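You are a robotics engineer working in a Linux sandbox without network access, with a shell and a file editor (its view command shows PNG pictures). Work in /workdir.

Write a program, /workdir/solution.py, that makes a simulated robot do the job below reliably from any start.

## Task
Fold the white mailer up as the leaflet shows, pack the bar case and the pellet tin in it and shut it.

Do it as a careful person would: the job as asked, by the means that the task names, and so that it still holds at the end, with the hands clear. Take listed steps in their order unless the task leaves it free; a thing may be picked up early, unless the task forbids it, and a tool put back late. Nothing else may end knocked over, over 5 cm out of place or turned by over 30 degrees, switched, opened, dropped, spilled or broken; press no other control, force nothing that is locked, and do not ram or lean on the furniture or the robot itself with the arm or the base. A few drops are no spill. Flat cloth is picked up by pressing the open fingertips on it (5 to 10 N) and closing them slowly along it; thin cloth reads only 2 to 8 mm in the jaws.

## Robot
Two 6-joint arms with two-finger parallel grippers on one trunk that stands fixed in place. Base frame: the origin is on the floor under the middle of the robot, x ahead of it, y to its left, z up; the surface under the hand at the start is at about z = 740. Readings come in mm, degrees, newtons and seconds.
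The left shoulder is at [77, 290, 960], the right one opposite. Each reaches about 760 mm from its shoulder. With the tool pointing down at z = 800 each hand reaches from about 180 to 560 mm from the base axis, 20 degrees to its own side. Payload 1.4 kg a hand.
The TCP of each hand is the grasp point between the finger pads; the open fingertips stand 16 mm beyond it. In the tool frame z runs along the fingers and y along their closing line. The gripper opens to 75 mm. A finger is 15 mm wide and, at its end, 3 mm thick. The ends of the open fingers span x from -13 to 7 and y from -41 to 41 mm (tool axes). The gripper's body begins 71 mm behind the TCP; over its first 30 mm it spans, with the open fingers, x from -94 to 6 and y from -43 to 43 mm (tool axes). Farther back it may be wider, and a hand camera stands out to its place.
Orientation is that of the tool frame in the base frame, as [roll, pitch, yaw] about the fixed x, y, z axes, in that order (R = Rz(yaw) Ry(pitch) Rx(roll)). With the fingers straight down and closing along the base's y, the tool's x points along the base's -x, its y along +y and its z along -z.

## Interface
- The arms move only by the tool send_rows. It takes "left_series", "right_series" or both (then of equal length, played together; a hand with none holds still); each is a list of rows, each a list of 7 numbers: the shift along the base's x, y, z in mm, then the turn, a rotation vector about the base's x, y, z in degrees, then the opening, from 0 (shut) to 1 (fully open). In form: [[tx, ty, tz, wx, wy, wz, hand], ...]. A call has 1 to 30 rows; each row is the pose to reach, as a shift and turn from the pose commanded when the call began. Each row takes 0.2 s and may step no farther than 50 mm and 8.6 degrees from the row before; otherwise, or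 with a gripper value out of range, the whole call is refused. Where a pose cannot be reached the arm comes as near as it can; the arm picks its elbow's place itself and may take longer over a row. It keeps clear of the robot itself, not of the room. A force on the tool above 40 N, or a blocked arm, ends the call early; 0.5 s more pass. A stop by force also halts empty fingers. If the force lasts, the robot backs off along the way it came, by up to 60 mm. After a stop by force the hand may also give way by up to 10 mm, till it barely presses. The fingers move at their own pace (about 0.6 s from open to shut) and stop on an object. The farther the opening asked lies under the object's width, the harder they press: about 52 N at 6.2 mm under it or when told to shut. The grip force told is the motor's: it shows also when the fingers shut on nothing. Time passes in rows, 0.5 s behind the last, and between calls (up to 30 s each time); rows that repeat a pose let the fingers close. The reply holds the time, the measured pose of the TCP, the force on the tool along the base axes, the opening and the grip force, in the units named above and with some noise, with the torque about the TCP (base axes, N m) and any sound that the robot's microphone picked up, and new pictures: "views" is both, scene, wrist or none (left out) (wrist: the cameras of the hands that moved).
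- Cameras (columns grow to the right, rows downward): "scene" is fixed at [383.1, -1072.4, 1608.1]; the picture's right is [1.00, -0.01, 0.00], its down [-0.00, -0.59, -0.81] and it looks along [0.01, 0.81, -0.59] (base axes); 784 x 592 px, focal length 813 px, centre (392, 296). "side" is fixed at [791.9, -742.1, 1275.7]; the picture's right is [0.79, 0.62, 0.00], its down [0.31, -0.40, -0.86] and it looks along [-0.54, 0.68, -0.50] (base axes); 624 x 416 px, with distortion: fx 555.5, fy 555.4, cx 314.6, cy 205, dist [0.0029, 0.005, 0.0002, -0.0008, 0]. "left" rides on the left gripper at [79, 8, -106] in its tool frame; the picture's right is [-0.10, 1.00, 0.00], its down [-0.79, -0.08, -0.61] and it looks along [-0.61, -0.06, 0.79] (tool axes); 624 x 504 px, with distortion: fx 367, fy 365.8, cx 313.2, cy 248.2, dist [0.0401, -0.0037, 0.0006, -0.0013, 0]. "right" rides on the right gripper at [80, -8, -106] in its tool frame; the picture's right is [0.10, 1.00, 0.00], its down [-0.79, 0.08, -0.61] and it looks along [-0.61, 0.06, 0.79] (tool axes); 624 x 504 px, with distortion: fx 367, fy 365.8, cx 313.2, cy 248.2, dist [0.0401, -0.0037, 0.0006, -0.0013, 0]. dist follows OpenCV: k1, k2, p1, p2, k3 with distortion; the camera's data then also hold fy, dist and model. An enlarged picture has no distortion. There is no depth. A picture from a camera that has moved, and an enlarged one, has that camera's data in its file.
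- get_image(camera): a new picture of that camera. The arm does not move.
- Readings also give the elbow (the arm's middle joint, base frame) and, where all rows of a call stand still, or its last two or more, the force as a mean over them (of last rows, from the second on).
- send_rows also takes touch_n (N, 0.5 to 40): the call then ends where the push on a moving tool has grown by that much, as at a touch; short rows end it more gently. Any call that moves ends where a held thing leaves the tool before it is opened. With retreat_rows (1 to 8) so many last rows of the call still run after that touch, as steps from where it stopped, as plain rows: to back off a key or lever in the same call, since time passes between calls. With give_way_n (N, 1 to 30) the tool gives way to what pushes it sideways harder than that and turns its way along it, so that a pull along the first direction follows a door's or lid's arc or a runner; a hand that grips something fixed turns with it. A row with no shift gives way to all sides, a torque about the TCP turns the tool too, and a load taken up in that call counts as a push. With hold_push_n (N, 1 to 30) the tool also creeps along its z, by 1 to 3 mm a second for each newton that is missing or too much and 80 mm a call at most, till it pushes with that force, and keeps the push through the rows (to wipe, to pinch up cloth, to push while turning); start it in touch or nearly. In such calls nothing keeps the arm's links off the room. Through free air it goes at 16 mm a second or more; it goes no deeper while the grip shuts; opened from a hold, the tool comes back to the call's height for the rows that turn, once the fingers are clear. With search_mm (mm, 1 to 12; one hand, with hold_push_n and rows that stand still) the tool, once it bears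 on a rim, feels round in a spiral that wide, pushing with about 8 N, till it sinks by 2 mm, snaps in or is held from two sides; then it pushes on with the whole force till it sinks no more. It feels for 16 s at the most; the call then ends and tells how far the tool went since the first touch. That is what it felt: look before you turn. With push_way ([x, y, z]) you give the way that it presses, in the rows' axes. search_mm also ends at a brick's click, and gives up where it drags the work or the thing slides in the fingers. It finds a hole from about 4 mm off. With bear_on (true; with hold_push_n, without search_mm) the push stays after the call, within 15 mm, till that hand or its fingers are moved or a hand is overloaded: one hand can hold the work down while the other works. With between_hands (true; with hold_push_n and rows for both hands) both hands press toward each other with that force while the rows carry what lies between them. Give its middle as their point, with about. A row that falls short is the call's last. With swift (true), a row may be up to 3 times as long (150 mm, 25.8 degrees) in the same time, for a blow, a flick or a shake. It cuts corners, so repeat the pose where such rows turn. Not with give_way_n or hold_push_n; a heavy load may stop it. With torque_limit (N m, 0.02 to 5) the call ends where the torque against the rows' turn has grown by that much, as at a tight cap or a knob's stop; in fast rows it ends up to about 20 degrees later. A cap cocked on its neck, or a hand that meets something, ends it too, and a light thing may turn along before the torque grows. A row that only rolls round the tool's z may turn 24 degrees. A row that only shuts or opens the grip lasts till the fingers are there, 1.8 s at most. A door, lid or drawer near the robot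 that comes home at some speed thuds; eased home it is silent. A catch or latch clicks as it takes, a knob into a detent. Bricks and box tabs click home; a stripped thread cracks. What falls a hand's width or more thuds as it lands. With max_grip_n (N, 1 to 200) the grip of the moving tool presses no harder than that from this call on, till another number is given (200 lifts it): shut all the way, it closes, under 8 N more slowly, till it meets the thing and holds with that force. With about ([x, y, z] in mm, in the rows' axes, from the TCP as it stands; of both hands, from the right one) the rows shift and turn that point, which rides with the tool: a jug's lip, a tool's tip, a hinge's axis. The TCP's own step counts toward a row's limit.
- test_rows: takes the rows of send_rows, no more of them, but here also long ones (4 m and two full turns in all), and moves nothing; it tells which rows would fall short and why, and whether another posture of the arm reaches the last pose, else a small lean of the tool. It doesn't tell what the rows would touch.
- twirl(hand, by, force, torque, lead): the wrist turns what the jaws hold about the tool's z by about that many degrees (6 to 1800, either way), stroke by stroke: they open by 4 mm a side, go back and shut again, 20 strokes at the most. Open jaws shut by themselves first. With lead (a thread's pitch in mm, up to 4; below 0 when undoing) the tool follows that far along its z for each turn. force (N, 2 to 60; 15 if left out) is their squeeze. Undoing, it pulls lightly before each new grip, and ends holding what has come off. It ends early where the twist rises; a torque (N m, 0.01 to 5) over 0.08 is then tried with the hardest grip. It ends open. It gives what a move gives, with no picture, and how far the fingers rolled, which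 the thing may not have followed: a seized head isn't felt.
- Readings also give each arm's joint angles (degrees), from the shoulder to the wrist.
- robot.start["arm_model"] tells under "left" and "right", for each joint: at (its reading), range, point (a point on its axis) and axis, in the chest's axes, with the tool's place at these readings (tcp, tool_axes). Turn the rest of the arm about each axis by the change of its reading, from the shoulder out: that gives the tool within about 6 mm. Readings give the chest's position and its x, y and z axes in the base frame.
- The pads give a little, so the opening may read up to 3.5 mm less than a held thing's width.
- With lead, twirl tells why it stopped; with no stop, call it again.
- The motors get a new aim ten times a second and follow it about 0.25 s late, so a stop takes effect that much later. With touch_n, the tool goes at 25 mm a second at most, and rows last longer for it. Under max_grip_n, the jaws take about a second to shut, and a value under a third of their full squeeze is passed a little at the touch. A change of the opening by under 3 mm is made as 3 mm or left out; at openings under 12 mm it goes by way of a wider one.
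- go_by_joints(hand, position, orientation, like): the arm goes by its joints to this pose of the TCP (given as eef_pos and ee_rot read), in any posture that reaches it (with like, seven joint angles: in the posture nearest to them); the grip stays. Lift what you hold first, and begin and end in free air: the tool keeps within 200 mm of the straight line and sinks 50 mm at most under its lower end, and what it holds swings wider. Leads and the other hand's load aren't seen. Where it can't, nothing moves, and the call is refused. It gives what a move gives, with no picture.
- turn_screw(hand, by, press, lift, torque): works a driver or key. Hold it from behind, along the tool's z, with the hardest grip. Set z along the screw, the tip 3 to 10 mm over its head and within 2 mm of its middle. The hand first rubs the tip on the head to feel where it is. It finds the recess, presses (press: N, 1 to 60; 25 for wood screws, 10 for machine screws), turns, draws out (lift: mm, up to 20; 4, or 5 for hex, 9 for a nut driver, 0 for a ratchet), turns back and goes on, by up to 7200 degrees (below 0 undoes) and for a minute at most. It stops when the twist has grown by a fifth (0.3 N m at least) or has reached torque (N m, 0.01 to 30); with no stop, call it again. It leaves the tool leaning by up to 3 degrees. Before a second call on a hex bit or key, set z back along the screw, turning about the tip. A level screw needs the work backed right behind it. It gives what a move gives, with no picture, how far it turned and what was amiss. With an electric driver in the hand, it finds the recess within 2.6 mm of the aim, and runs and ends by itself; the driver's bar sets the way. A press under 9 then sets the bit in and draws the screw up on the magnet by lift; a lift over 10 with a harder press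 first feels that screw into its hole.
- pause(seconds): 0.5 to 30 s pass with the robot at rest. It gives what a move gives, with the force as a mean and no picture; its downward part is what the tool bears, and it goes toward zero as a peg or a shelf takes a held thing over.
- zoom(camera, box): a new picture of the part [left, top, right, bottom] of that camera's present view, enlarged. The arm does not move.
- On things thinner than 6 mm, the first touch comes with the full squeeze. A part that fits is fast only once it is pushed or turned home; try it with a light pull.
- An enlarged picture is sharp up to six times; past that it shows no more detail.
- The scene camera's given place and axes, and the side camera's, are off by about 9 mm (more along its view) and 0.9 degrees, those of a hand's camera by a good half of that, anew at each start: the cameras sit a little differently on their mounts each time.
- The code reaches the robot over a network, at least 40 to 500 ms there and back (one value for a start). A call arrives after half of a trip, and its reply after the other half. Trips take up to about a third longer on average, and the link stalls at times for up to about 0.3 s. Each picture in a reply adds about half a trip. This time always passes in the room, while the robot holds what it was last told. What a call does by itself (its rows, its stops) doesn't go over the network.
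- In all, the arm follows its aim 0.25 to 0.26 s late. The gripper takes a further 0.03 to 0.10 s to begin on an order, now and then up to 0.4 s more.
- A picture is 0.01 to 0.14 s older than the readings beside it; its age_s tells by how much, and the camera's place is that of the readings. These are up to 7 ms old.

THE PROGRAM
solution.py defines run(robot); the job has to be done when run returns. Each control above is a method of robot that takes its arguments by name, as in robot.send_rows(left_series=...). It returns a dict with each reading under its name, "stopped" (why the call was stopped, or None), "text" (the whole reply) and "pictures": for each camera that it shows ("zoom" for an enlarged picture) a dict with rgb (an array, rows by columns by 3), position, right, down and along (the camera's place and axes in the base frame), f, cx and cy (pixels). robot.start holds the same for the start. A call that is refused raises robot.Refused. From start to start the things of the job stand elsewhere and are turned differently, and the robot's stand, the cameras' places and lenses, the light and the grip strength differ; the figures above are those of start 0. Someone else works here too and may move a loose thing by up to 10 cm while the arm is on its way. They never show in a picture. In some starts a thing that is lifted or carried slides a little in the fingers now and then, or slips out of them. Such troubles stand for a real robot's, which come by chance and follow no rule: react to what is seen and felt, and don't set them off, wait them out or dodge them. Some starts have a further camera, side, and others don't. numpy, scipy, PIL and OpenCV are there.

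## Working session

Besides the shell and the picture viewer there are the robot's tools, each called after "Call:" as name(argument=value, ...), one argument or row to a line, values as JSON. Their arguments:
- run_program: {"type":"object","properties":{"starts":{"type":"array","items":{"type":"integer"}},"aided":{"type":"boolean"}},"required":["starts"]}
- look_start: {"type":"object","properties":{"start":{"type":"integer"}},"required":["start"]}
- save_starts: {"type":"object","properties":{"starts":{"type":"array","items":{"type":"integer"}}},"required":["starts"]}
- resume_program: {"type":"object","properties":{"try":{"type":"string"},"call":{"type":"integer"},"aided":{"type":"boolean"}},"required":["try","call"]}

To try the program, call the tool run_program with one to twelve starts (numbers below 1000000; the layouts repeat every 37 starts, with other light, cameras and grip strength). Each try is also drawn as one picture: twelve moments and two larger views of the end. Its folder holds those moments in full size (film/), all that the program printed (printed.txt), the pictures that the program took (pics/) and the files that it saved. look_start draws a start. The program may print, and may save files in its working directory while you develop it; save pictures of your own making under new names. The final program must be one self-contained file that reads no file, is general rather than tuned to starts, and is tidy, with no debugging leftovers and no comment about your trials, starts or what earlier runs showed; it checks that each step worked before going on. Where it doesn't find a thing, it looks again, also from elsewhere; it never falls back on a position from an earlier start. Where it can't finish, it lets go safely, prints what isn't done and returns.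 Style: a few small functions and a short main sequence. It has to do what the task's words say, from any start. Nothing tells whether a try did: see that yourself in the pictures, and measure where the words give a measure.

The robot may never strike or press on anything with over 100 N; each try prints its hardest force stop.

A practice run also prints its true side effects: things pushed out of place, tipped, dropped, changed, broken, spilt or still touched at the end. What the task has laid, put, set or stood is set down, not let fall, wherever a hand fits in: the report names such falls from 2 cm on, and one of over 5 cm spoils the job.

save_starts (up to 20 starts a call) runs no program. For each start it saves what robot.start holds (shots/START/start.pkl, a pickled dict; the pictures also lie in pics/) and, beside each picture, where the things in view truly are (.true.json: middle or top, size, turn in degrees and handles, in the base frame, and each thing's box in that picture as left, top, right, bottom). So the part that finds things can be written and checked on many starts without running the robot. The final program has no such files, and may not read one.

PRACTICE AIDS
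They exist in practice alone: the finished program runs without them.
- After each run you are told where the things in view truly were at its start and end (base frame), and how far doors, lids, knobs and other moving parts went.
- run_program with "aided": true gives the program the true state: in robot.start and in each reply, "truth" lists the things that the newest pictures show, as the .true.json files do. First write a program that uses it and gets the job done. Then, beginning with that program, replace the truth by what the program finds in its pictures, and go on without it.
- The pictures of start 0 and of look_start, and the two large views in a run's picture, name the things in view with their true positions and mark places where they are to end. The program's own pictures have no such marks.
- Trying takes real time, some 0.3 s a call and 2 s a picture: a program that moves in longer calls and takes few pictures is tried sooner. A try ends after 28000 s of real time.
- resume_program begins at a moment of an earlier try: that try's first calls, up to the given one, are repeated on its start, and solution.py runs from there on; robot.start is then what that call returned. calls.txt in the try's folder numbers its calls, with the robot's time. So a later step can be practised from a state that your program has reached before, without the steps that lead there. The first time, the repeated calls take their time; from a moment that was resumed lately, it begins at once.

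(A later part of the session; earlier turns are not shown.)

Call:
run_program(
  starts=[239,5,1018,1035,1029],
  aided=false,
)

```text
start 239: the program ran to its end; ended at 692 s after 293 calls; force stops 0; side effects: none; picture: runs/050_start239/film.png
truly, at the start (base frame, mm): white mailer middle [378.0, 28.0, 741.0], turned -102.0 degrees; bar case middle [416.0, 372.0, 748.0], turned -145.0 degrees; white mailer inside top [381.0, 27.0, 743.0], turned -102.0 degrees; pellet tin middle [482.0, -300.0, 748.0], turned 41.0 degrees; white mailer right wall top middle [344.0, -131.0, 741.0], turned to 0.0 degrees (shut 90.0, open 0.0); white mailer right outer wall middle [351.0, -98.0, 741.0], turned to -0.0 degrees (shut 90.0, open 0.0); white mailer right inner wall middle [338.0, -164.0, 741.0], turned to 0.0 degrees (shut 90.0, open 0.0); white mailer right front ear middle [272.0, -71.0, 741.0], turned to -0.0 degrees (shut 90.0, open 0.0); white mailer right back ear middle [435.0, -105.0, 741.0], turned to 0.0 degrees (shut 90.0, open 0.0); white mailer front wall middle [295.0, 45.0, 741.0], turned to 0.0 degrees (shut 90.0, open 0.0); white mailer left front ear middle [320.0, 161.0, 741.0], turned to -0.0 degrees (shut 90.0, open 0.0); white mailer back wall middle [460.0, 11.0, 741.0], turned to -0.0 degrees (shut 90.0, open 0.0); white mailer left outer wall middle [404.0, 155.0, 741.0], turned to -0.0 degrees (shut 90.0, open 0.0); white mailer right lid wing middle [520.0, -113.0, 741.0], turned to 0.0 degrees (shut 90.0, open 0.0); white mailer left wall top middle [411.0, 188.0, 741.0], turned to 0.0 degrees (shut 90.0, open 0.0); white mailer left inner wall middle [418.0, 220.0, 741.0], turned to 0.0 degrees (shut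 90.0, open 0.0)
truly, at the end (base frame, mm): white mailer middle [367.0, 0.0, 741.0], turned -85.0 degrees; bar case middle [397.0, 7.0, 751.0], turned 95.0 degrees; white mailer inside top [371.0, 1.0, 743.0], turned -85.0 degrees; pellet tin middle [350.0, -1.0, 751.0], turned 32.0 degrees; white mailer right wall top middle [375.0, -94.0, 803.0], turned to 80.8 degrees (shut 90.0, open 0.0); white mailer left wall top middle [359.0, 95.0, 803.0], turned to 81.1 degrees (shut 90.0, open 0.0); white mailer right lid wing middle [375.0, -82.0, 778.0], turned to 101.7 degrees (shut 90.0, open 0.0); white mailer left lid wing middle [361.0, 83.0, 778.0], turned to 101.8 degrees (shut 90.0, open 0.0); white mailer right outer wall middle [375.0, -98.0, 772.0], turned to 89.6 degrees (shut 90.0, open 0.0); white mailer right inner wall middle [375.0, -91.0, 774.0], turned to 98.4 degrees (shut 90.0, open 0.0); white mailer left outer wall middle [359.0, 99.0, 772.0], turned to 89.6 degrees (shut 90.0, open 0.0); white mailer left inner wall middle [360.0, 92.0, 774.0], turned to 98.2 degrees (shut 90.0, open 0.0); white mailer left back ear middle [389.0, 98.0, 770.0], turned to 89.5 degrees (shut 90.0, open 0.0); white mailer right front ear middle [344.0, -97.0, 771.0], turned to 89.5 degrees (shut 90.0, open 0.0); white mailer right back ear middle [404.0, -92.0, 770.0], turned to 89.5 degrees (shut 90.0, open 0.0); white mailer left front ear middle [329.0, 93.0, 771.0], turned to 89.5 degrees (shut 90.0, open 0.0)
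truly, parts that move: white mailer right wall top turns from 90 (shut) to 0 (open) degrees: 0 at the start, 0 to 97.6 on the way, 80.8 at the end; white mailer right outer wall turns from 90 (shut) to 0 (open) degrees: -0 at the start, -0.6 to 90.4 on the way, 89.6 at the end; white mailer right inner wall turns from 90 (shut) to 0 (open) degrees: 0 at the start, 0 to 107.8 on the way, 98.4 at the end; white mailer right front ear turns from 90 (shut) to 0 (open) degrees: -0 at the start, -29.2 to 172 on the way, 89.5 at the end; white mailer right back ear turns from 90 (shut) to 0 (open) degrees: 0 at the start, -27.8 to 169.7 on the way, 89.5 at the end; white mailer front wall turns from 90 (shut) to 0 (open) degrees: 0 at the start, 0 to 147.3 on the way, 89.3 at the end; white mailer left front ear turns from 90 (shut) to 0 (open) degrees: -0 at the start, -29.2 to 171.9 on the way, 89.5 at the end; white mailer back wall turns from 90 (shut) to 0 (open) degrees: -0 at the start, -0.1 to 146.4 on the way, 91.1 at the end
The mailer is folded, packed and shut.

start 5: the program ran to its end; ended at 687 s after 285 calls; force stops 0; side effects: none; picture: runs/050_start5/film.png
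truly, at the start (base frame, mm): white mailer middle [391.0, -150.0, 741.0], turned -172.0 degrees; bar case middle [364.0, 141.0, 748.0], turned -75.0 degrees; white mailer inside top [392.0, -154.0, 743.0], turned -172.0 degrees; pellet tin middle [284.0, -482.0, 748.0], turned -37.0 degrees; white mailer right front ear middle [262.0, -84.0, 741.0], turned to -0.0 degrees (shut 90.0, open 0.0); white mailer front wall middle [379.0, -66.0, 741.0], turned to 0.0 degrees (shut 90.0, open 0.0); white mailer right back ear middle [286.0, -249.0, 741.0], turned to 0.0 degrees (shut 90.0, open 0.0); white mailer right lid wing middle [307.0, -331.0, 741.0], turned to 0.0 degrees (shut 90.0, open 0.0); white mailer right outer wall middle [264.0, -168.0, 741.0], turned to -0.0 degrees (shut 90.0, open 0.0); white mailer right wall top middle [230.0, -173.0, 741.0], turned to 0.0 degrees (shut 90.0, open 0.0); white mailer right inner wall middle [197.0, -178.0, 741.0], turned to 0.0 degrees (shut 90.0, open 0.0); white mailer back wall middle [403.0, -234.0, 741.0], turned to -0.0 degrees (shut 90.0, open 0.0); white mailer lid middle [415.0, -316.0, 741.0], turned to -0.0 degrees (shut 90.0, open 0.0); white mailer left front ear middle [497.0, -51.0, 741.0], turned to -0.0 degrees (shut 90.0, open 0.0); white mailer tuck flap middle [426.0, -394.0, 741.0], turned to -0.0 degrees (shut 90.0, open 0.0); white mailer left lid wing middle [523.0, -300.0, 741.0], turned to 0.0 degrees (shut 90.0, open 0.0)
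truly, at the end (base frame, mm): white mailer middle [355.0, -1.0, 741.0], turned -88.0 degrees; bar case middle [385.0, -9.0, 751.0], turned -88.0 degrees; white mailer inside top [359.0, -1.0, 743.0], turned -88.0 degrees; pellet tin middle [337.0, -2.0, 751.0], turned 7.0 degrees; white mailer right wall top middle [358.0, -96.0, 803.0], turned to 81.0 degrees (shut 90.0, open 0.0); white mailer left wall top middle [351.0, 94.0, 803.0], turned to 80.7 degrees (shut 90.0, open 0.0); white mailer right lid wing middle [359.0, -83.0, 778.0], turned to 101.7 degrees (shut 90.0, open 0.0); white mailer right outer wall middle [358.0, -99.0, 772.0], turned to 89.6 degrees (shut 90.0, open 0.0); white mailer right inner wall middle [358.0, -92.0, 774.0], turned to 98.2 degrees (shut 90.0, open 0.0); white mailer left lid wing middle [352.0, 81.0, 778.0], turned to 101.8 degrees (shut 90.0, open 0.0); white mailer right back ear middle [388.0, -95.0, 770.0], turned to 89.5 degrees (shut 90.0, open 0.0); white mailer left outer wall middle [351.0, 97.0, 772.0], turned to 89.6 degrees (shut 90.0, open 0.0); white mailer left inner wall middle [351.0, 90.0, 774.0], turned to 98.5 degrees (shut 90.0, open 0.0); white mailer left back ear middle [380.0, 95.0, 770.0], turned to 89.5 degrees (shut 90.0, open 0.0); white mailer left front ear middle [320.0, 93.0, 771.0], turned to 89.5 degrees (shut 90.0, open 0.0); white mailer lid middle [355.0, -1.0, 800.0], turned to 91.5 degrees (shut 90.0, open 0.0)
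truly, parts that move: white mailer right front ear turns from 90 (shut) to 0 (open) degrees: -0 at the start, -26 to 172 on the way, 89.5 at the end; white mailer front wall turns from 90 (shut) to 0 (open) degrees: 0 at the start, 0 to 145.7 on the way, 89.3 at the end; white mailer right back ear turns from 90 (shut) to 0 (open) degrees: 0 at the start, -38.3 to 168.8 on the way, 89.5 at the end; white mailer right lid wing turns from 90 (shut) to 0 (open) degrees: 0 at the start, -1.6 to 172 on the way, 101.7 at the end; white mailer right outer wall turns from 90 (shut) to 0 (open) degrees: -0 at the start, -0.2 to 90.4 on the way, 89.6 at the end; white mailer right wall top turns from 90 (shut) to 0 (open) degrees: 0 at the start, 0 to 99 on the way, 81 at the end; white mailer right inner wall turns from 90 (shut) to 0 (open) degrees: 0 at the start, 0 to 111.2 on the way, 98.2 at the end; white mailer back wall turns from 90 (shut) to 0 (open) degrees: -0 at the start, -0.2 to 149.3 on the way, 91 at the end
The mailer is folded, packed and shut.

start 1018: the program ran to its end; ended at 695 s after 287 calls; force stops 0; side effects: none; picture: runs/050_start1018/film.png
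truly, at the start (base frame, mm): white mailer middle [430.0, 81.0, 741.0], turned -96.0 degrees; bar case middle [541.0, 414.0, 748.0], turned 45.0 degrees; white mailer inside top [434.0, 81.0, 743.0], turned -96.0 degrees; pellet tin middle [376.0, -247.0, 748.0], turned 49.0 degrees; white mailer right front ear middle [335.0, -28.0, 741.0], turned to -0.0 degrees (shut 90.0, open 0.0); white mailer right outer wall middle [416.0, -47.0, 741.0], turned to -0.0 degrees (shut 90.0, open 0.0); white mailer right wall top middle [413.0, -81.0, 741.0], turned to 0.0 degrees (shut 90.0, open 0.0); white mailer front wall middle [346.0, 90.0, 741.0], turned to 0.0 degrees (shut 90.0, open 0.0); white mailer right inner wall middle [410.0, -114.0, 741.0], turned to 0.0 degrees (shut 90.0, open 0.0); white mailer left front ear middle [359.0, 208.0, 741.0], turned to -0.0 degrees (shut 90.0, open 0.0); white mailer left outer wall middle [443.0, 210.0, 741.0], turned to -0.0 degrees (shut 90.0, open 0.0); white mailer left wall top middle [446.0, 243.0, 741.0], turned to 0.0 degrees (shut 90.0, open 0.0); white mailer right back ear middle [500.0, -45.0, 741.0], turned to 0.0 degrees (shut 90.0, open 0.0); white mailer left inner wall middle [450.0, 276.0, 741.0], turned to 0.0 degrees (shut 90.0, open 0.0); white mailer left back ear middle [524.0, 191.0, 741.0], turned to 0.0 degrees (shut 90.0, open 0.0); white mailer back wall middle [514.0, 73.0, 741.0], turned to -0.0 degrees (shut 90.0, open 0.0)
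truly, at the end (base frame, mm): white mailer middle [341.0, -10.0, 741.0], turned -87.0 degrees; bar case middle [372.0, -11.0, 751.0], turned -87.0 degrees; white mailer inside top [345.0, -10.0, 743.0], turned -87.0 degrees; pellet tin middle [324.0, -17.0, 751.0], turned 44.0 degrees; white mailer left wall top middle [337.0, 85.0, 803.0], turned to 82.0 degrees (shut 90.0, open 0.0); white mailer right wall top middle [346.0, -105.0, 803.0], turned to 81.3 degrees (shut 90.0, open 0.0); white mailer left lid wing middle [338.0, 72.0, 778.0], turned to 101.8 degrees (shut 90.0, open 0.0); white mailer left outer wall middle [336.0, 88.0, 772.0], turned to 89.6 degrees (shut 90.0, open 0.0); white mailer left inner wall middle [337.0, 81.0, 773.0], turned to 97.3 degrees (shut 90.0, open 0.0); white mailer left back ear middle [366.0, 87.0, 770.0], turned to 89.5 degrees (shut 90.0, open 0.0); white mailer right lid wing middle [347.0, -92.0, 778.0], turned to 101.9 degrees (shut 90.0, open 0.0); white mailer right outer wall middle [346.0, -108.0, 772.0], turned to 89.6 degrees (shut 90.0, open 0.0); white mailer right inner wall middle [346.0, -101.0, 774.0], turned to 98.0 degrees (shut 90.0, open 0.0); white mailer left front ear middle [306.0, 83.0, 771.0], turned to 89.5 degrees (shut 90.0, open 0.0); white mailer right back ear middle [376.0, -103.0, 770.0], turned to 89.5 degrees (shut 90.0, open 0.0); white mailer right front ear middle [316.0, -106.0, 771.0], turned to 89.5 degrees (shut 90.0, open 0.0)
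truly, parts that move: white mailer right front ear turns from 90 (shut) to 0 (open) degrees: -0 at the start, -28.6 to 172 on the way, 89.5 at the end; white mailer right outer wall turns from 90 (shut) to 0 (open) degrees: -0 at the start, -0.1 to 90.4 on the way, 89.6 at the end; white mailer right wall top turns from 90 (shut) to 0 (open) degrees: 0 at the start, 0 to 96.6 on the way, 81.3 at the end; white mailer front wall turns from 90 (shut) to 0 (open) degrees: 0 at the start, 0 to 147.2 on the way, 89.3 at the end; white mailer right inner wall turns from 90 (shut) to 0 (open) degrees: 0 at the start, 0 to 107.4 on the way, 98 at the end; white mailer left front ear turns from 90 (shut) to 0 (open) degrees: -0 at the start, -28.6 to 172 on the way, 89.5 at the end; white mailer left outer wall turns from 90 (shut) to 0 (open) degrees: -0 at the start, -0.1 to 90.4 on the way, 89.6 at the end; white mailer left wall top turns from 90 (shut) to 0 (open) degrees: 0 at the start, 0 to 97.1 on the way, 82 at the end
The mailer is folded, packed and shut.

start 1035: the program ran to its end; ended at 799 s after 305 calls; force stops 0; side effects: none; picture: runs/050_start1035/film.png
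truly, at the start (base frame, mm): white mailer middle [343.0, -28.0, 741.0], turned 25.0 degrees; bar case middle [480.0, 289.0, 748.0], turned -110.0 degrees; white mailer inside top [341.0, -25.0, 743.0], turned 25.0 degrees; pellet tin middle [451.0, -184.0, 748.0], turned 86.0 degrees; white mailer lid middle [271.0, 123.0, 741.0], turned to -0.0 degrees (shut 90.0, open 0.0); white mailer right lid wing middle [370.0, 170.0, 741.0], turned to 0.0 degrees (shut 90.0, open 0.0); white mailer back wall middle [307.0, 48.0, 741.0], turned to -0.0 degrees (shut 90.0, open 0.0); white mailer tuck flap middle [237.0, 195.0, 741.0], turned to -0.0 degrees (shut 90.0, open 0.0); white mailer right back ear middle [415.0, 98.0, 741.0], turned to 0.0 degrees (shut 90.0, open 0.0); white mailer left lid wing middle [172.0, 77.0, 741.0], turned to 0.0 degrees (shut 90.0, open 0.0); white mailer left back ear middle [200.0, -4.0, 741.0], turned to 0.0 degrees (shut 90.0, open 0.0); white mailer right outer wall middle [460.0, 27.0, 741.0], turned to -0.0 degrees (shut 90.0, open 0.0); white mailer right wall top middle [490.0, 42.0, 741.0], turned to 0.0 degrees (shut 90.0, open 0.0); white mailer right inner wall middle [520.0, 56.0, 741.0], turned to 0.0 degrees (shut 90.0, open 0.0); white mailer left outer wall middle [226.0, -83.0, 741.0], turned to -0.0 degrees (shut 90.0, open 0.0); white mailer front wall middle [379.0, -104.0, 741.0], turned to 0.0 degrees (shut 90.0, open 0.0)
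truly, at the end (base frame, mm): white mailer middle [374.0, 8.0, 741.0], turned -82.0 degrees; bar case middle [404.0, 10.0, 751.0], turned 97.0 degrees; white mailer inside top [378.0, 9.0, 743.0], turned -82.0 degrees; pellet tin middle [357.0, 1.0, 751.0], turned 76.0 degrees; white mailer left wall top middle [362.0, 103.0, 803.0], turned to 81.3 degrees (shut 90.0, open 0.0); white mailer right wall top middle [387.0, -86.0, 803.0], turned to 81.0 degrees (shut 90.0, open 0.0); white mailer left lid wing middle [365.0, 90.0, 778.0], turned to 102.0 degrees (shut 90.0, open 0.0); white mailer left outer wall middle [361.0, 106.0, 772.0], turned to 89.6 degrees (shut 90.0, open 0.0); white mailer left inner wall middle [362.0, 99.0, 774.0], turned to 97.9 degrees (shut 90.0, open 0.0); white mailer left back ear middle [391.0, 107.0, 770.0], turned to 89.5 degrees (shut 90.0, open 0.0); white mailer right lid wing middle [386.0, -73.0, 778.0], turned to 101.8 degrees (shut 90.0, open 0.0); white mailer right outer wall middle [387.0, -89.0, 772.0], turned to 89.6 degrees (shut 90.0, open 0.0); white mailer right inner wall middle [386.0, -82.0, 774.0], turned to 98.2 degrees (shut 90.0, open 0.0); white mailer left front ear middle [332.0, 99.0, 771.0], turned to 89.5 degrees (shut 90.0, open 0.0); white mailer right front ear middle [357.0, -90.0, 771.0], turned to 89.5 degrees (shut 90.0, open 0.0); white mailer right back ear middle [416.0, -82.0, 770.0], turned to 89.5 degrees (shut 90.0, open 0.0)
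truly, parts that move: white mailer lid turns from 90 (shut) to 0 (open) degrees: -0 at the start, -52.7 to 91.5 on the way, 91.5 at the end; white mailer right lid wing turns from 90 (shut) to 0 (open) degrees: 0 at the start, -0.4 to 172 on the way, 101.8 at the end; white mailer back wall turns from 90 (shut) to 0 (open) degrees: -0 at the start, -0.2 to 147.3 on the way, 91.1 at the end; white mailer tuck flap turns from 90 (shut) to 0 (open) degrees: -0 at the start, -1.4 to 115.5 on the way, 88.1 at the end; white mailer right back ear turns from 90 (shut) to 0 (open) degrees: 0 at the start, -29.2 to 172 on the way, 89.5 at the end; white mailer left lid wing turns from 90 (shut) to 0 (open) degrees: 0 at the start, 0 to 172 on the way, 102 at the end; white mailer left back ear turns from 90 (shut) to 0 (open) degrees: 0 at the start, -29.2 to 171.9 on the way, 89.5 at the end; white mailer right outer wall turns from 90 (shut) to 0 (open) degrees: -0 at the start, -0 to 90.4 on the way, 89.6 at the end
The mailer is folded, packed and shut.

start 1029: the program ran to its end; ended at 705 s after 295 calls; force stops 0; side effects: none; picture: runs/050_start1029/film.png
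truly, at the start (base frame, mm): white mailer middle [458.0, 61.0, 741.0], turned -119.0 degrees; bar case middle [624.0, 416.0, 748.0], turned -138.0 degrees; white mailer inside top [461.0, 59.0, 743.0], turned -119.0 degrees; pellet tin middle [681.0, -181.0, 748.0], turned -73.0 degrees; white mailer right inner wall middle [363.0, -111.0, 741.0], turned to 0.0 degrees (shut 90.0, open 0.0); white mailer left front ear middle [442.0, 205.0, 741.0], turned to -0.0 degrees (shut 90.0, open 0.0)
truly, at the end (base frame, mm): white mailer middle [378.0, 2.0, 741.0], turned -87.0 degrees; bar case middle [408.0, 8.0, 751.0], turned 93.0 degrees; white mailer inside top [382.0, 2.0, 743.0], turned -87.0 degrees; pellet tin middle [361.0, 3.0, 751.0], turned -79.0 degrees; white mailer left wall top middle [373.0, 97.0, 803.0], turned to 81.8 degrees (shut 90.0, open 0.0); white mailer right wall top middle [383.0, -93.0, 803.0], turned to 82.2 degrees (shut 90.0, open 0.0); white mailer left lid wing middle [375.0, 84.0, 778.0], turned to 101.7 degrees (shut 90.0, open 0.0); white mailer left outer wall middle [372.0, 100.0, 772.0], turned to 89.6 degrees (shut 90.0, open 0.0); white mailer left inner wall middle [373.0, 93.0, 774.0], turned to 97.5 degrees (shut 90.0, open 0.0); white mailer right lid wing middle [384.0, -80.0, 778.0], turned to 101.6 degrees (shut 90.0, open 0.0); white mailer left back ear middle [402.0, 99.0, 770.0], turned to 89.5 degrees (shut 90.0, open 0.0); white mailer right outer wall middle [383.0, -96.0, 772.0], turned to 89.6 degrees (shut 90.0, open 0.0); white mailer right inner wall middle [383.0, -89.0, 773.0], turned to 97.1 degrees (shut 90.0, open 0.0); white mailer right back ear middle [413.0, -91.0, 770.0], turned to 89.5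 degrees (shut 90.0, open 0.0); white mailer left front ear middle [342.0, 95.0, 771.0], turned to 89.5 degrees (shut 90.0, open 0.0); white mailer right front ear middle [353.0, -95.0, 771.0], turned to 89.5 degrees (shut 90.0, open 0.0)
truly, parts that move: white mailer right inner wall turns from 90 (shut) to 0 (open) degrees: 0 at the start, 0 to 110.3 on the way, 97.1 at the end; white mailer left front ear turns from 90 (shut) to 0 (open) degrees: -0 at the start, -27.9 to 172 on the way, 89.5 at the end; white mailer right wall top turns from 90 (shut) to 0 (open) degrees: 0 at the start, 0 to 96.3 on the way, 82.2 at the end; white mailer right back ear turns from 90 (shut) to 0 (open) degrees: 0 at the start, -27.9 to 168.6 on the way, 89.5 at the end; white mailer right outer wall turns from 90 (shut) to 0 (open) degrees: -0 at the start, -0.5 to 90.4 on the way, 89.6 at the end; white mailer front wall turns from 90 (shut) to 0 (open) degrees: 0 at the start, 0 to 146.9 on the way, 89.3 at the end; white mailer left outer wall turns from 90 (shut) to 0 (open) degrees: -0 at the start, -0.1 to 90.4 on the way, 89.6 at the end; white mailer left wall top turns from 90 (shut) to 0 (open) degrees: 0 at the start, 0 to 99.3 on the way, 81.8 at the end
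The mailer is folded, packed and shut.
```

Call:
run_program(
  starts=[370,374,380,383,391,398,399,401,404,405],
  aided=false,
)

```text
start 370: the program ran to its end; ended at 727 s after 287 calls; force stops 0; side effects: none; picture: runs/051_start370/film.png
truly, at the start (base frame, mm): white mailer middle [317.0, -29.0, 741.0], turned -44.0 degrees; bar case middle [300.0, 367.0, 748.0], turned -77.0 degrees; white mailer inside top [320.0, -26.0, 743.0], turned -44.0 degrees; pellet tin middle [401.0, -360.0, 748.0], turned -40.0 degrees; white mailer left lid wing middle [355.0, 168.0, 741.0], turned to 0.0 degrees (shut 90.0, open 0.0); white mailer left back ear middle [290.0, 113.0, 741.0], turned to 0.0 degrees (shut 90.0, open 0.0); white mailer lid middle [434.0, 92.0, 741.0], turned to -0.0 degrees (shut 90.0, open 0.0); white mailer right front ear middle [345.0, -171.0, 741.0], turned to -0.0 degrees (shut 90.0, open 0.0); white mailer tuck flap middle [489.0, 149.0, 741.0], turned to -0.0 degrees (shut 90.0, open 0.0); white mailer front wall middle [259.0, -89.0, 741.0], turned to 0.0 degrees (shut 90.0, open 0.0); white mailer back wall middle [376.0, 32.0, 741.0], turned to -0.0 degrees (shut 90.0, open 0.0); white mailer right outer wall middle [410.0, -118.0, 741.0], turned to -0.0 degrees (shut 90.0, open 0.0); white mailer left outer wall middle [224.0, 61.0, 741.0], turned to -0.0 degrees (shut 90.0, open 0.0); white mailer left wall top middle [200.0, 84.0, 741.0], turned to 0.0 degrees (shut 90.0, open 0.0); white mailer right wall top middle [434.0, -142.0, 741.0], turned to 0.0 degrees (shut 90.0, open 0.0); white mailer left inner wall middle [176.0, 107.0, 741.0], turned to 0.0 degrees (shut 90.0, open 0.0)
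truly, at the end (base frame, mm): white mailer middle [354.0, 7.0, 741.0], turned -85.0 degrees; bar case middle [385.0, 7.0, 751.0], turned 95.0 degrees; white mailer inside top [358.0, 8.0, 743.0], turned -85.0 degrees; pellet tin middle [337.0, 5.0, 751.0], turned -23.0 degrees; white mailer right wall top middle [363.0, -87.0, 803.0], turned to 80.9 degrees (shut 90.0, open 0.0); white mailer left wall top middle [345.0, 102.0, 803.0], turned to 81.4 degrees (shut 90.0, open 0.0); white mailer right lid wing middle [363.0, -75.0, 778.0], turned to 101.8 degrees (shut 90.0, open 0.0); white mailer right outer wall middle [363.0, -91.0, 772.0], turned to 89.6 degrees (shut 90.0, open 0.0); white mailer right inner wall middle [363.0, -84.0, 774.0], turned to 98.3 degrees (shut 90.0, open 0.0); white mailer left lid wing middle [347.0, 89.0, 778.0], turned to 101.9 degrees (shut 90.0, open 0.0); white mailer left outer wall middle [345.0, 105.0, 772.0], turned to 89.6 degrees (shut 90.0, open 0.0); white mailer left inner wall middle [345.0, 98.0, 774.0], turned to 97.8 degrees (shut 90.0, open 0.0); white mailer left back ear middle [375.0, 105.0, 770.0], turned to 89.5 degrees (shut 90.0, open 0.0); white mailer right front ear middle [333.0, -90.0, 771.0], turned to 89.5 degrees (shut 90.0, open 0.0); white mailer right back ear middle [392.0, -85.0, 770.0], turned to 89.5 degrees (shut 90.0, open 0.0); white mailer left front ear middle [315.0, 99.0, 771.0], turned to 89.5 degrees (shut 90.0, open 0.0)
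truly, parts that move: white mailer left lid wing turns from 90 (shut) to 0 (open) degrees: 0 at the start, 0 to 172 on the way, 101.9 at the end; white mailer left back ear turns from 90 (shut) to 0 (open) degrees: 0 at the start, -31 to 171.8 on the way, 89.5 at the end; white mailer lid turns from 90 (shut) to 0 (open) degrees: -0 at the start, -52.2 to 91.3 on the way, 91.3 at the end; white mailer right front ear turns from 90 (shut) to 0 (open) degrees: -0 at the start, -33.4 to 172 on the way, 89.5 at the end; white mailer tuck flap turns from 90 (shut) to 0 (open) degrees: -0 at the start, -1.4 to 115.5 on the way, 88.2 at the end; white mailer front wall turns from 90 (shut) to 0 (open) degrees: 0 at the start, 0 to 148.2 on the way, 89.2 at the end; white mailer back wall turns from 90 (shut) to 0 (open) degrees: -0 at the start, -0.2 to 147.7 on the way, 91.2 at the end; white mailer right outer wall turns from 90 (shut) to 0 (open) degrees: -0 at the start, -0.1 to 90.4 on the way, 89.6 at the end
The mailer is folded, packed and shut.

start 374: the program ran to its end; ended at 726 s after 303 calls; force stops 0; side effects: none; picture: runs/051_start374/film.png
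truly, at the start (base frame, mm): white mailer middle [445.0, -133.0, 741.0], turned -118.0 degrees; bar case middle [571.0, 193.0, 748.0], turned -64.0 degrees; white mailer inside top [449.0, -134.0, 743.0], turned -118.0 degrees; pellet tin middle [498.0, -456.0, 748.0], turned 138.0 degrees; white mailer right inner wall middle [352.0, -305.0, 741.0], turned to 0.0 degrees (shut 90.0, open 0.0); white mailer right wall top middle [368.0, -276.0, 741.0], turned to 0.0 degrees (shut 90.0, open 0.0); white mailer right outer wall middle [384.0, -246.0, 741.0], turned to -0.0 degrees (shut 90.0, open 0.0); white mailer right front ear middle [316.0, -198.0, 741.0], turned to -0.0 degrees (shut 90.0, open 0.0); white mailer right back ear middle [462.0, -276.0, 741.0], turned to 0.0 degrees (shut 90.0, open 0.0)
truly, at the end (base frame, mm): white mailer middle [337.0, -3.0, 741.0], turned -84.0 degrees; bar case middle [368.0, -2.0, 751.0], turned -85.0 degrees; white mailer inside top [341.0, -2.0, 743.0], turned -84.0 degrees; pellet tin middle [320.0, -7.0, 751.0], turned 162.0 degrees; white mailer right wall top middle [347.0, -97.0, 803.0], turned to 81.4 degrees (shut 90.0, open 0.0); white mailer left wall top middle [328.0, 92.0, 803.0], turned to 81.6 degrees (shut 90.0, open 0.0); white mailer right lid wing middle [347.0, -85.0, 778.0], turned to 101.5 degrees (shut 90.0, open 0.0); white mailer right outer wall middle [347.0, -101.0, 772.0], turned to 89.6 degrees (shut 90.0, open 0.0); white mailer right inner wall middle [347.0, -94.0, 774.0], turned to 97.9 degrees (shut 90.0, open 0.0); white mailer left lid wing middle [330.0, 79.0, 778.0], turned to 101.7 degrees (shut 90.0, open 0.0); white mailer right front ear middle [316.0, -100.0, 771.0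], turned to 89.5 degrees (shut 90.0, open 0.0); white mailer left outer wall middle [328.0, 95.0, 772.0], turned to 89.6 degrees (shut 90.0, open 0.0); white mailer left back ear middle [358.0, 95.0, 770.0], turned to 89.5 degrees (shut 90.0, open 0.0); white mailer left inner wall middle [328.0, 88.0, 774.0], turned to 97.6 degrees (shut 90.0, open 0.0); white mailer right back ear middle [376.0, -94.0, 770.0], turned to 89.5 degrees (shut 90.0, open 0.0); white mailer left front ear middle [298.0, 89.0, 771.0], turned to 89.5 degrees (shut 90.0, open 0.0)
truly, parts that move: white mailer right inner wall turns from 90 (shut) to 0 (open) degrees: 0 at the start, -0.1 to 107.6 on the way, 97.9 at the end; white mailer right wall top turns from 90 (shut) to 0 (open) degrees: 0 at the start, -0.1 to 98.9 on the way, 81.4 at the end; white mailer right outer wall turns from 90 (shut) to 0 (open) degrees: -0 at the start, -0.1 to 90.4 on the way, 89.6 at the end; white mailer right front ear turns from 90 (shut) to 0 (open) degrees: -0 at the start, -28.6 to 171.6 on the way, 89.5 at the end; white mailer right back ear turns from 90 (shut) to 0 (open) degrees: 0 at the start, -37.7 to 167.6 on the way, 89.5 at the end; white mailer left front ear turns from 90 (shut) to 0 (open) degrees: -0 at the start, -28.6 to 172 on the way, 89.5 at the end; white mailer left outer wall turns from 90 (shut) to 0 (open) degrees: -0 at the start, -0.1 to 90.4 on the way, 89.6 at the end; white mailer front wall turns from 90 (shut) to 0 (open) degrees: 0 at the start, 0 to 147.2 on the way, 89.3 at the end
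The mailer is folded, packed and shut.

start 380: the program ran to its end; ended at 711 s after 284 calls; force stops 0; side effects: none; picture: runs/051_start380/film.png
truly, at the start (base frame, mm): white mailer middle [324.0, -133.0, 741.0], turned -20.0 degrees; bar case middle [345.0, 254.0, 748.0], turned -24.0 degrees; white mailer inside top [326.0, -130.0, 743.0], turned -20.0 degrees; pellet tin middle [258.0, -318.0, 748.0], turned 175.0 degrees; white mailer left back ear middle [242.0, -14.0, 741.0], turned to 0.0 degrees (shut 90.0, open 0.0); white mailer left lid wing middle [280.0, 62.0, 741.0], turned to 0.0 degrees (shut 90.0, open 0.0); white mailer right front ear middle [407.0, -252.0, 741.0], turned to -0.0 degrees (shut 90.0, open 0.0); white mailer back wall middle [353.0, -54.0, 741.0], turned to -0.0 degrees (shut 90.0, open 0.0); white mailer lid middle [382.0, 24.0, 741.0], turned to -0.0 degrees (shut 90.0, open 0.0); white mailer left outer wall middle [203.0, -89.0, 741.0], turned to -0.0 degrees (shut 90.0, open 0.0); white mailer front wall middle [295.0, -212.0, 741.0], turned to 0.0 degrees (shut 90.0, open 0.0); white mailer left wall top middle [171.0, -77.0, 741.0], turned to 0.0 degrees (shut 90.0, open 0.0); white mailer left inner wall middle [140.0, -66.0, 741.0], turned to 0.0 degrees (shut 90.0, open 0.0); white mailer tuck flap middle [409.0, 98.0, 741.0], turned to -0.0 degrees (shut 90.0, open 0.0); white mailer right outer wall middle [445.0, -178.0, 741.0], turned to -0.0 degrees (shut 90.0, open 0.0); white mailer right wall top middle [477.0, -190.0, 741.0], turned to 0.0 degrees (shut 90.0, open 0.0)
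truly, at the end (base frame, mm): white mailer middle [342.0, 6.0, 741.0], turned -85.0 degrees; bar case middle [372.0, 12.0, 751.0], turned -85.0 degrees; white mailer inside top [346.0, 6.0, 743.0], turned -85.0 degrees; pellet tin middle [325.0, 1.0, 751.0], turned -174.0 degrees; white mailer right wall top middle [350.0, -89.0, 803.0], turned to 80.7 degrees (shut 90.0, open 0.0); white mailer left wall top middle [334.0, 101.0, 803.0], turned to 87.0 degrees (shut 90.0, open 0.0); white mailer right lid wing middle [350.0, -76.0, 778.0], turned to 101.8 degrees (shut 90.0, open 0.0); white mailer right outer wall middle [351.0, -92.0, 772.0], turned to 89.6 degrees (shut 90.0, open 0.0); white mailer right inner wall middle [350.0, -85.0, 774.0], turned to 98.5 degrees (shut 90.0, open 0.0); white mailer left lid wing middle [336.0, 88.0, 778.0], turned to 101.7 degrees (shut 90.0, open 0.0); white mailer left outer wall middle [334.0, 104.0, 772.0], turned to 89.6 degrees (shut 90.0, open 0.0); white mailer left back ear middle [363.0, 103.0, 770.0], turned to 89.5 degrees (shut 90.0, open 0.0); white mailer left inner wall middle [334.0, 97.0, 773.0], turned to 92.3 degrees (shut 90.0, open 0.0); white mailer right front ear middle [320.0, -92.0, 771.0], turned to 89.5 degrees (shut 90.0, open 0.0); white mailer right back ear middle [380.0, -86.0, 770.0], turned to 89.5 degrees (shut 90.0, open 0.0); white mailer left front ear middle [303.0, 98.0, 771.0], turned to 89.5 degrees (shut 90.0, open 0.0)
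truly, parts that move: white mailer left back ear turns from 90 (shut) to 0 (open) degrees: 0 at the start, -31.6 to 167.6 on the way, 89.5 at the end; white mailer left lid wing turns from 90 (shut) to 0 (open) degrees: 0 at the start, 0 to 172 on the way, 101.7 at the end; white mailer right front ear turns from 90 (shut) to 0 (open) degrees: -0 at the start, -39.2 to 172 on the way, 89.5 at the end; white mailer back wall turns from 90 (shut) to 0 (open) degrees: -0 at the start, -0.1 to 147.8 on the way, 91.1 at the end; white mailer lid turns from 90 (shut) to 0 (open) degrees: -0 at the start, -52.7 to 91.4 on the way, 91.4 at the end; white mailer left outer wall turns from 90 (shut) to 0 (open) degrees: -0 at the start, -0.1 to 90.4 on the way, 89.6 at the end; white mailer front wall turns from 90 (shut) to 0 (open) degrees: 0 at the start, 0 to 149.6 on the way, 89.3 at the end; white mailer left wall top turns from 90 (shut) to 0 (open) degrees: 0 at the start, 0 to 99.4 on the way, 87 at the end
The mailer is folded, packed and shut.

start 383: the program ran to its end; ended at 663 s after 289 calls; force stops 0; side effects: none; picture: runs/051_start383/film.png
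truly, at the start (base frame, mm): white mailer middle [324.0, 10.0, 741.0], turned -97.0 degrees; bar case middle [430.0, 322.0, 748.0], turned -153.0 degrees; white mailer inside top [328.0, 10.0, 743.0], turned -97.0 degrees; pellet tin middle [478.0, -222.0, 748.0], turned -60.0 degrees; white mailer right inner wall middle [299.0, -184.0, 741.0], turned to 0.0 degrees (shut 90.0, open 0.0); white mailer left inner wall middle [348.0, 205.0, 741.0], turned to 0.0 degrees (shut 90.0, open 0.0); white mailer right wall top middle [304.0, -151.0, 741.0], turned to 0.0 degrees (shut 90.0, open 0.0); white mailer left wall top middle [344.0, 172.0, 741.0], turned to 0.0 degrees (shut 90.0, open 0.0); white mailer right outer wall middle [308.0, -118.0, 741.0], turned to -0.0 degrees (shut 90.0, open 0.0); white mailer right back ear middle [391.0, -118.0, 741.0], turned to 0.0 degrees (shut 90.0, open 0.0)
truly, at the end (base frame, mm): white mailer middle [354.0, 0.0, 741.0], turned -88.0 degrees; bar case middle [385.0, 4.0, 751.0], turned 92.0 degrees; white mailer inside top [358.0, 0.0, 743.0], turned -88.0 degrees; pellet tin middle [337.0, -2.0, 751.0], turned -67.0 degrees; white mailer left wall top middle [350.0, 95.0, 803.0], turned to 82.0 degrees (shut 90.0, open 0.0); white mailer right wall top middle [358.0, -95.0, 803.0], turned to 81.4 degrees (shut 90.0, open 0.0); white mailer left lid wing middle [352.0, 82.0, 778.0], turned to 101.6 degrees (shut 90.0, open 0.0); white mailer left outer wall middle [350.0, 98.0, 772.0], turned to 89.6 degrees (shut 90.0, open 0.0); white mailer left inner wall middle [350.0, 91.0, 773.0], turned to 97.3 degrees (shut 90.0, open 0.0); white mailer right lid wing middle [358.0, -83.0, 778.0], turned to 101.6 degrees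 (shut 90.0, open 0.0); white mailer left back ear middle [380.0, 96.0, 770.0], turned to 89.5 degrees (shut 90.0, open 0.0); white mailer right outer wall middle [358.0, -99.0, 772.0], turned to 89.6 degrees (shut 90.0, open 0.0); white mailer right inner wall middle [358.0, -92.0, 774.0], turned to 97.9 degrees (shut 90.0, open 0.0); white mailer left front ear middle [320.0, 94.0, 771.0], turned to 89.5 degrees (shut 90.0, open 0.0); white mailer right back ear middle [387.0, -94.0, 770.0], turned to 89.5 degrees (shut 90.0, open 0.0); white mailer right front ear middle [327.0, -96.0, 771.0], turned to 89.5 degrees (shut 90.0, open 0.0)
truly, parts that move: white mailer right inner wall turns from 90 (shut) to 0 (open) degrees: 0 at the start, 0 to 111.3 on the way, 97.9 at the end; white mailer left inner wall turns from 90 (shut) to 0 (open) degrees: 0 at the start, 0 to 106.3 on the way, 97.3 at the end; white mailer right wall top turns from 90 (shut) to 0 (open) degrees: 0 at the start, 0 to 97.8 on the way, 81.4 at the end; white mailer left wall top turns from 90 (shut) to 0 (open) degrees: 0 at the start, 0 to 99.2 on the way, 82 at the end; white mailer right outer wall turns from 90 (shut) to 0 (open) degrees: -0 at the start, -0.1 to 90.4 on the way, 89.6 at the end; white mailer right back ear turns from 90 (shut) to 0 (open) degrees: 0 at the start, -29.9 to 166.9 on the way, 89.5 at the end; white mailer left outer wall turns from 90 (shut) to 0 (open) degrees: -0 at the start, -0.1 to 90.4 on the way, 89.6 at the end; white mailer left back ear turns from 90 (shut) to 0 (open) degrees: 0 at the start, -29.9 to 171.7 on the way, 89.5 at the end
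The mailer is folded, packed and shut.

start 391: the program ran to its end; ended at 703 s after 285 calls; force stops 0; side effects: none; picture: runs/051_start391/film.png
truly, at the start (base frame, mm): white mailer middle [433.0, 8.0, 741.0], turned 160.0 degrees; bar case middle [526.0, 309.0, 748.0], turned -174.0 degrees; white mailer inside top [432.0, 4.0, 743.0], turned 160.0 degrees; pellet tin middle [272.0, -395.0, 748.0], turned -137.0 degrees; white mailer right front ear middle [350.0, 127.0, 741.0], turned to -0.0 degrees (shut 90.0, open 0.0); white mailer right outer wall middle [312.0, 52.0, 741.0], turned to -0.0 degrees (shut 90.0, open 0.0); white mailer right wall top middle [280.0, 64.0, 741.0], turned to 0.0 degrees (shut 90.0, open 0.0); white mailer right inner wall middle [249.0, 75.0, 741.0], turned to 0.0 degrees (shut 90.0, open 0.0); white mailer right back ear middle [293.0, -29.0, 741.0], turned to 0.0 degrees (shut 90.0, open 0.0); white mailer front wall middle [462.0, 87.0, 741.0], turned to 0.0 degrees (shut 90.0, open 0.0); white mailer right lid wing middle [273.0, -112.0, 741.0], turned to 0.0 degrees (shut 90.0, open 0.0); white mailer lid middle [375.0, -149.0, 741.0], turned to -0.0 degrees (shut 90.0, open 0.0); white mailer tuck flap middle [348.0, -224.0, 741.0], turned to -0.0 degrees (shut 90.0, open 0.0); white mailer back wall middle [404.0, -72.0, 741.0], turned to -0.0 degrees (shut 90.0, open 0.0); white mailer left lid wing middle [478.0, -187.0, 741.0], turned to 0.0 degrees (shut 90.0, open 0.0); white mailer left front ear middle [573.0, 45.0, 741.0], turned to -0.0 degrees (shut 90.0, open 0.0)
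truly, at the end (base frame, mm): white mailer middle [352.0, 15.0, 741.0], turned -82.0 degrees; bar case middle [382.0, 19.0, 751.0], turned 98.0 degrees; white mailer inside top [356.0, 15.0, 743.0], turned -82.0 degrees; pellet tin middle [335.0, 12.0, 751.0], turned -105.0 degrees; white mailer left wall top middle [338.0, 109.0, 803.0], turned to 80.7 degrees (shut 90.0, open 0.0); white mailer right wall top middle [366.0, -79.0, 803.0], turned to 81.1 degrees (shut 90.0, open 0.0); white mailer left lid wing middle [341.0, 97.0, 778.0], turned to 101.6 degrees (shut 90.0, open 0.0); white mailer right lid wing middle [365.0, -67.0, 778.0], turned to 101.6 degrees (shut 90.0, open 0.0); white mailer left outer wall middle [337.0, 112.0, 772.0], turned to 89.6 degrees (shut 90.0, open 0.0); white mailer left inner wall middle [338.0, 105.0, 774.0], turned to 98.6 degrees (shut 90.0, open 0.0); white mailer left back ear middle [367.0, 113.0, 770.0], turned to 89.5 degrees (shut 90.0, open 0.0); white mailer right outer wall middle [366.0, -83.0, 772.0], turned to 89.6 degrees (shut 90.0, open 0.0); white mailer right inner wall middle [365.0, -76.0, 774.0], turned to 98.1 degrees (shut 90.0, open 0.0); white mailer right front ear middle [335.0, -84.0, 771.0], turned to 89.5 degrees (shut 90.0, open 0.0); white mailer right back ear middle [395.0, -75.0, 770.0], turned to 89.5 degrees (shut 90.0, open 0.0); white mailer left front ear middle [308.0, 104.0, 771.0], turned to 89.5 degrees (shut 90.0, open 0.0)
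truly, parts that move: white mailer right front ear turns from 90 (shut) to 0 (open) degrees: -0 at the start, -29.5 to 171.9 on the way, 89.5 at the end; white mailer right outer wall turns from 90 (shut) to 0 (open) degrees: -0 at the start, -0.1 to 90.4 on the way, 89.6 at the end; white mailer right wall top turns from 90 (shut) to 0 (open) degrees: 0 at the start, 0 to 97.3 on the way, 81.1 at the end; white mailer right inner wall turns from 90 (shut) to 0 (open) degrees: 0 at the start, 0 to 110.9 on the way, 98.1 at the end; white mailer right back ear turns from 90 (shut) to 0 (open) degrees: 0 at the start, -27.9 to 167.9 on the way, 89.5 at the end; white mailer front wall turns from 90 (shut) to 0 (open) degrees: 0 at the start, 0 to 147.4 on the way, 89.3 at the end; white mailer right lid wing turns from 90 (shut) to 0 (open) degrees: 0 at the start, -0.7 to 172 on the way, 101.6 at the end; white mailer lid turns from 90 (shut) to 0 (open) degrees: -0 at the start, -51.5 to 91.5 on the way, 91.5 at the end
The mailer is folded, packed and shut.

start 398: the program ran to its end; ended at 684 s after 285 calls; force stops 0; side effects: none; picture: runs/051_start398/film.png
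truly, at the start (base frame, mm): white mailer middle [326.0, 132.0, 741.0], turned -59.0 degrees; bar case middle [354.0, 422.0, 748.0], turned -17.0 degrees; white mailer inside top [330.0, 134.0, 743.0], turned -59.0 degrees; pellet tin middle [266.0, -173.0, 748.0], turned -136.0 degrees; white mailer right front ear middle [317.0, -13.0, 741.0], turned to -0.0 degrees (shut 90.0, open 0.0); white mailer front wall middle [254.0, 88.0, 741.0], turned to 0.0 degrees (shut 90.0, open 0.0); white mailer right outer wall middle [393.0, 21.0, 741.0], turned to -0.0 degrees (shut 90.0, open 0.0); white mailer right wall top middle [411.0, -8.0, 741.0], turned to 0.0 degrees (shut 90.0, open 0.0); white mailer right inner wall middle [428.0, -36.0, 741.0], turned to 0.0 degrees (shut 90.0, open 0.0); white mailer left inner wall middle [225.0, 299.0, 741.0], turned to 0.0 degrees (shut 90.0, open 0.0); white mailer left back ear middle [336.0, 276.0, 741.0], turned to 0.0 degrees (shut 90.0, open 0.0); white mailer left wall top middle [242.0, 271.0, 741.0], turned to 0.0 degrees (shut 90.0, open 0.0); white mailer left outer wall middle [260.0, 242.0, 741.0], turned to -0.0 degrees (shut 90.0, open 0.0); white mailer right back ear middle [459.0, 73.0, 741.0], turned to 0.0 degrees (shut 90.0, open 0.0); white mailer left front ear middle [194.0, 190.0, 741.0], turned to -0.0 degrees (shut 90.0, open 0.0); white mailer back wall middle [399.0, 176.0, 741.0], turned to -0.0 degrees (shut 90.0, open 0.0)
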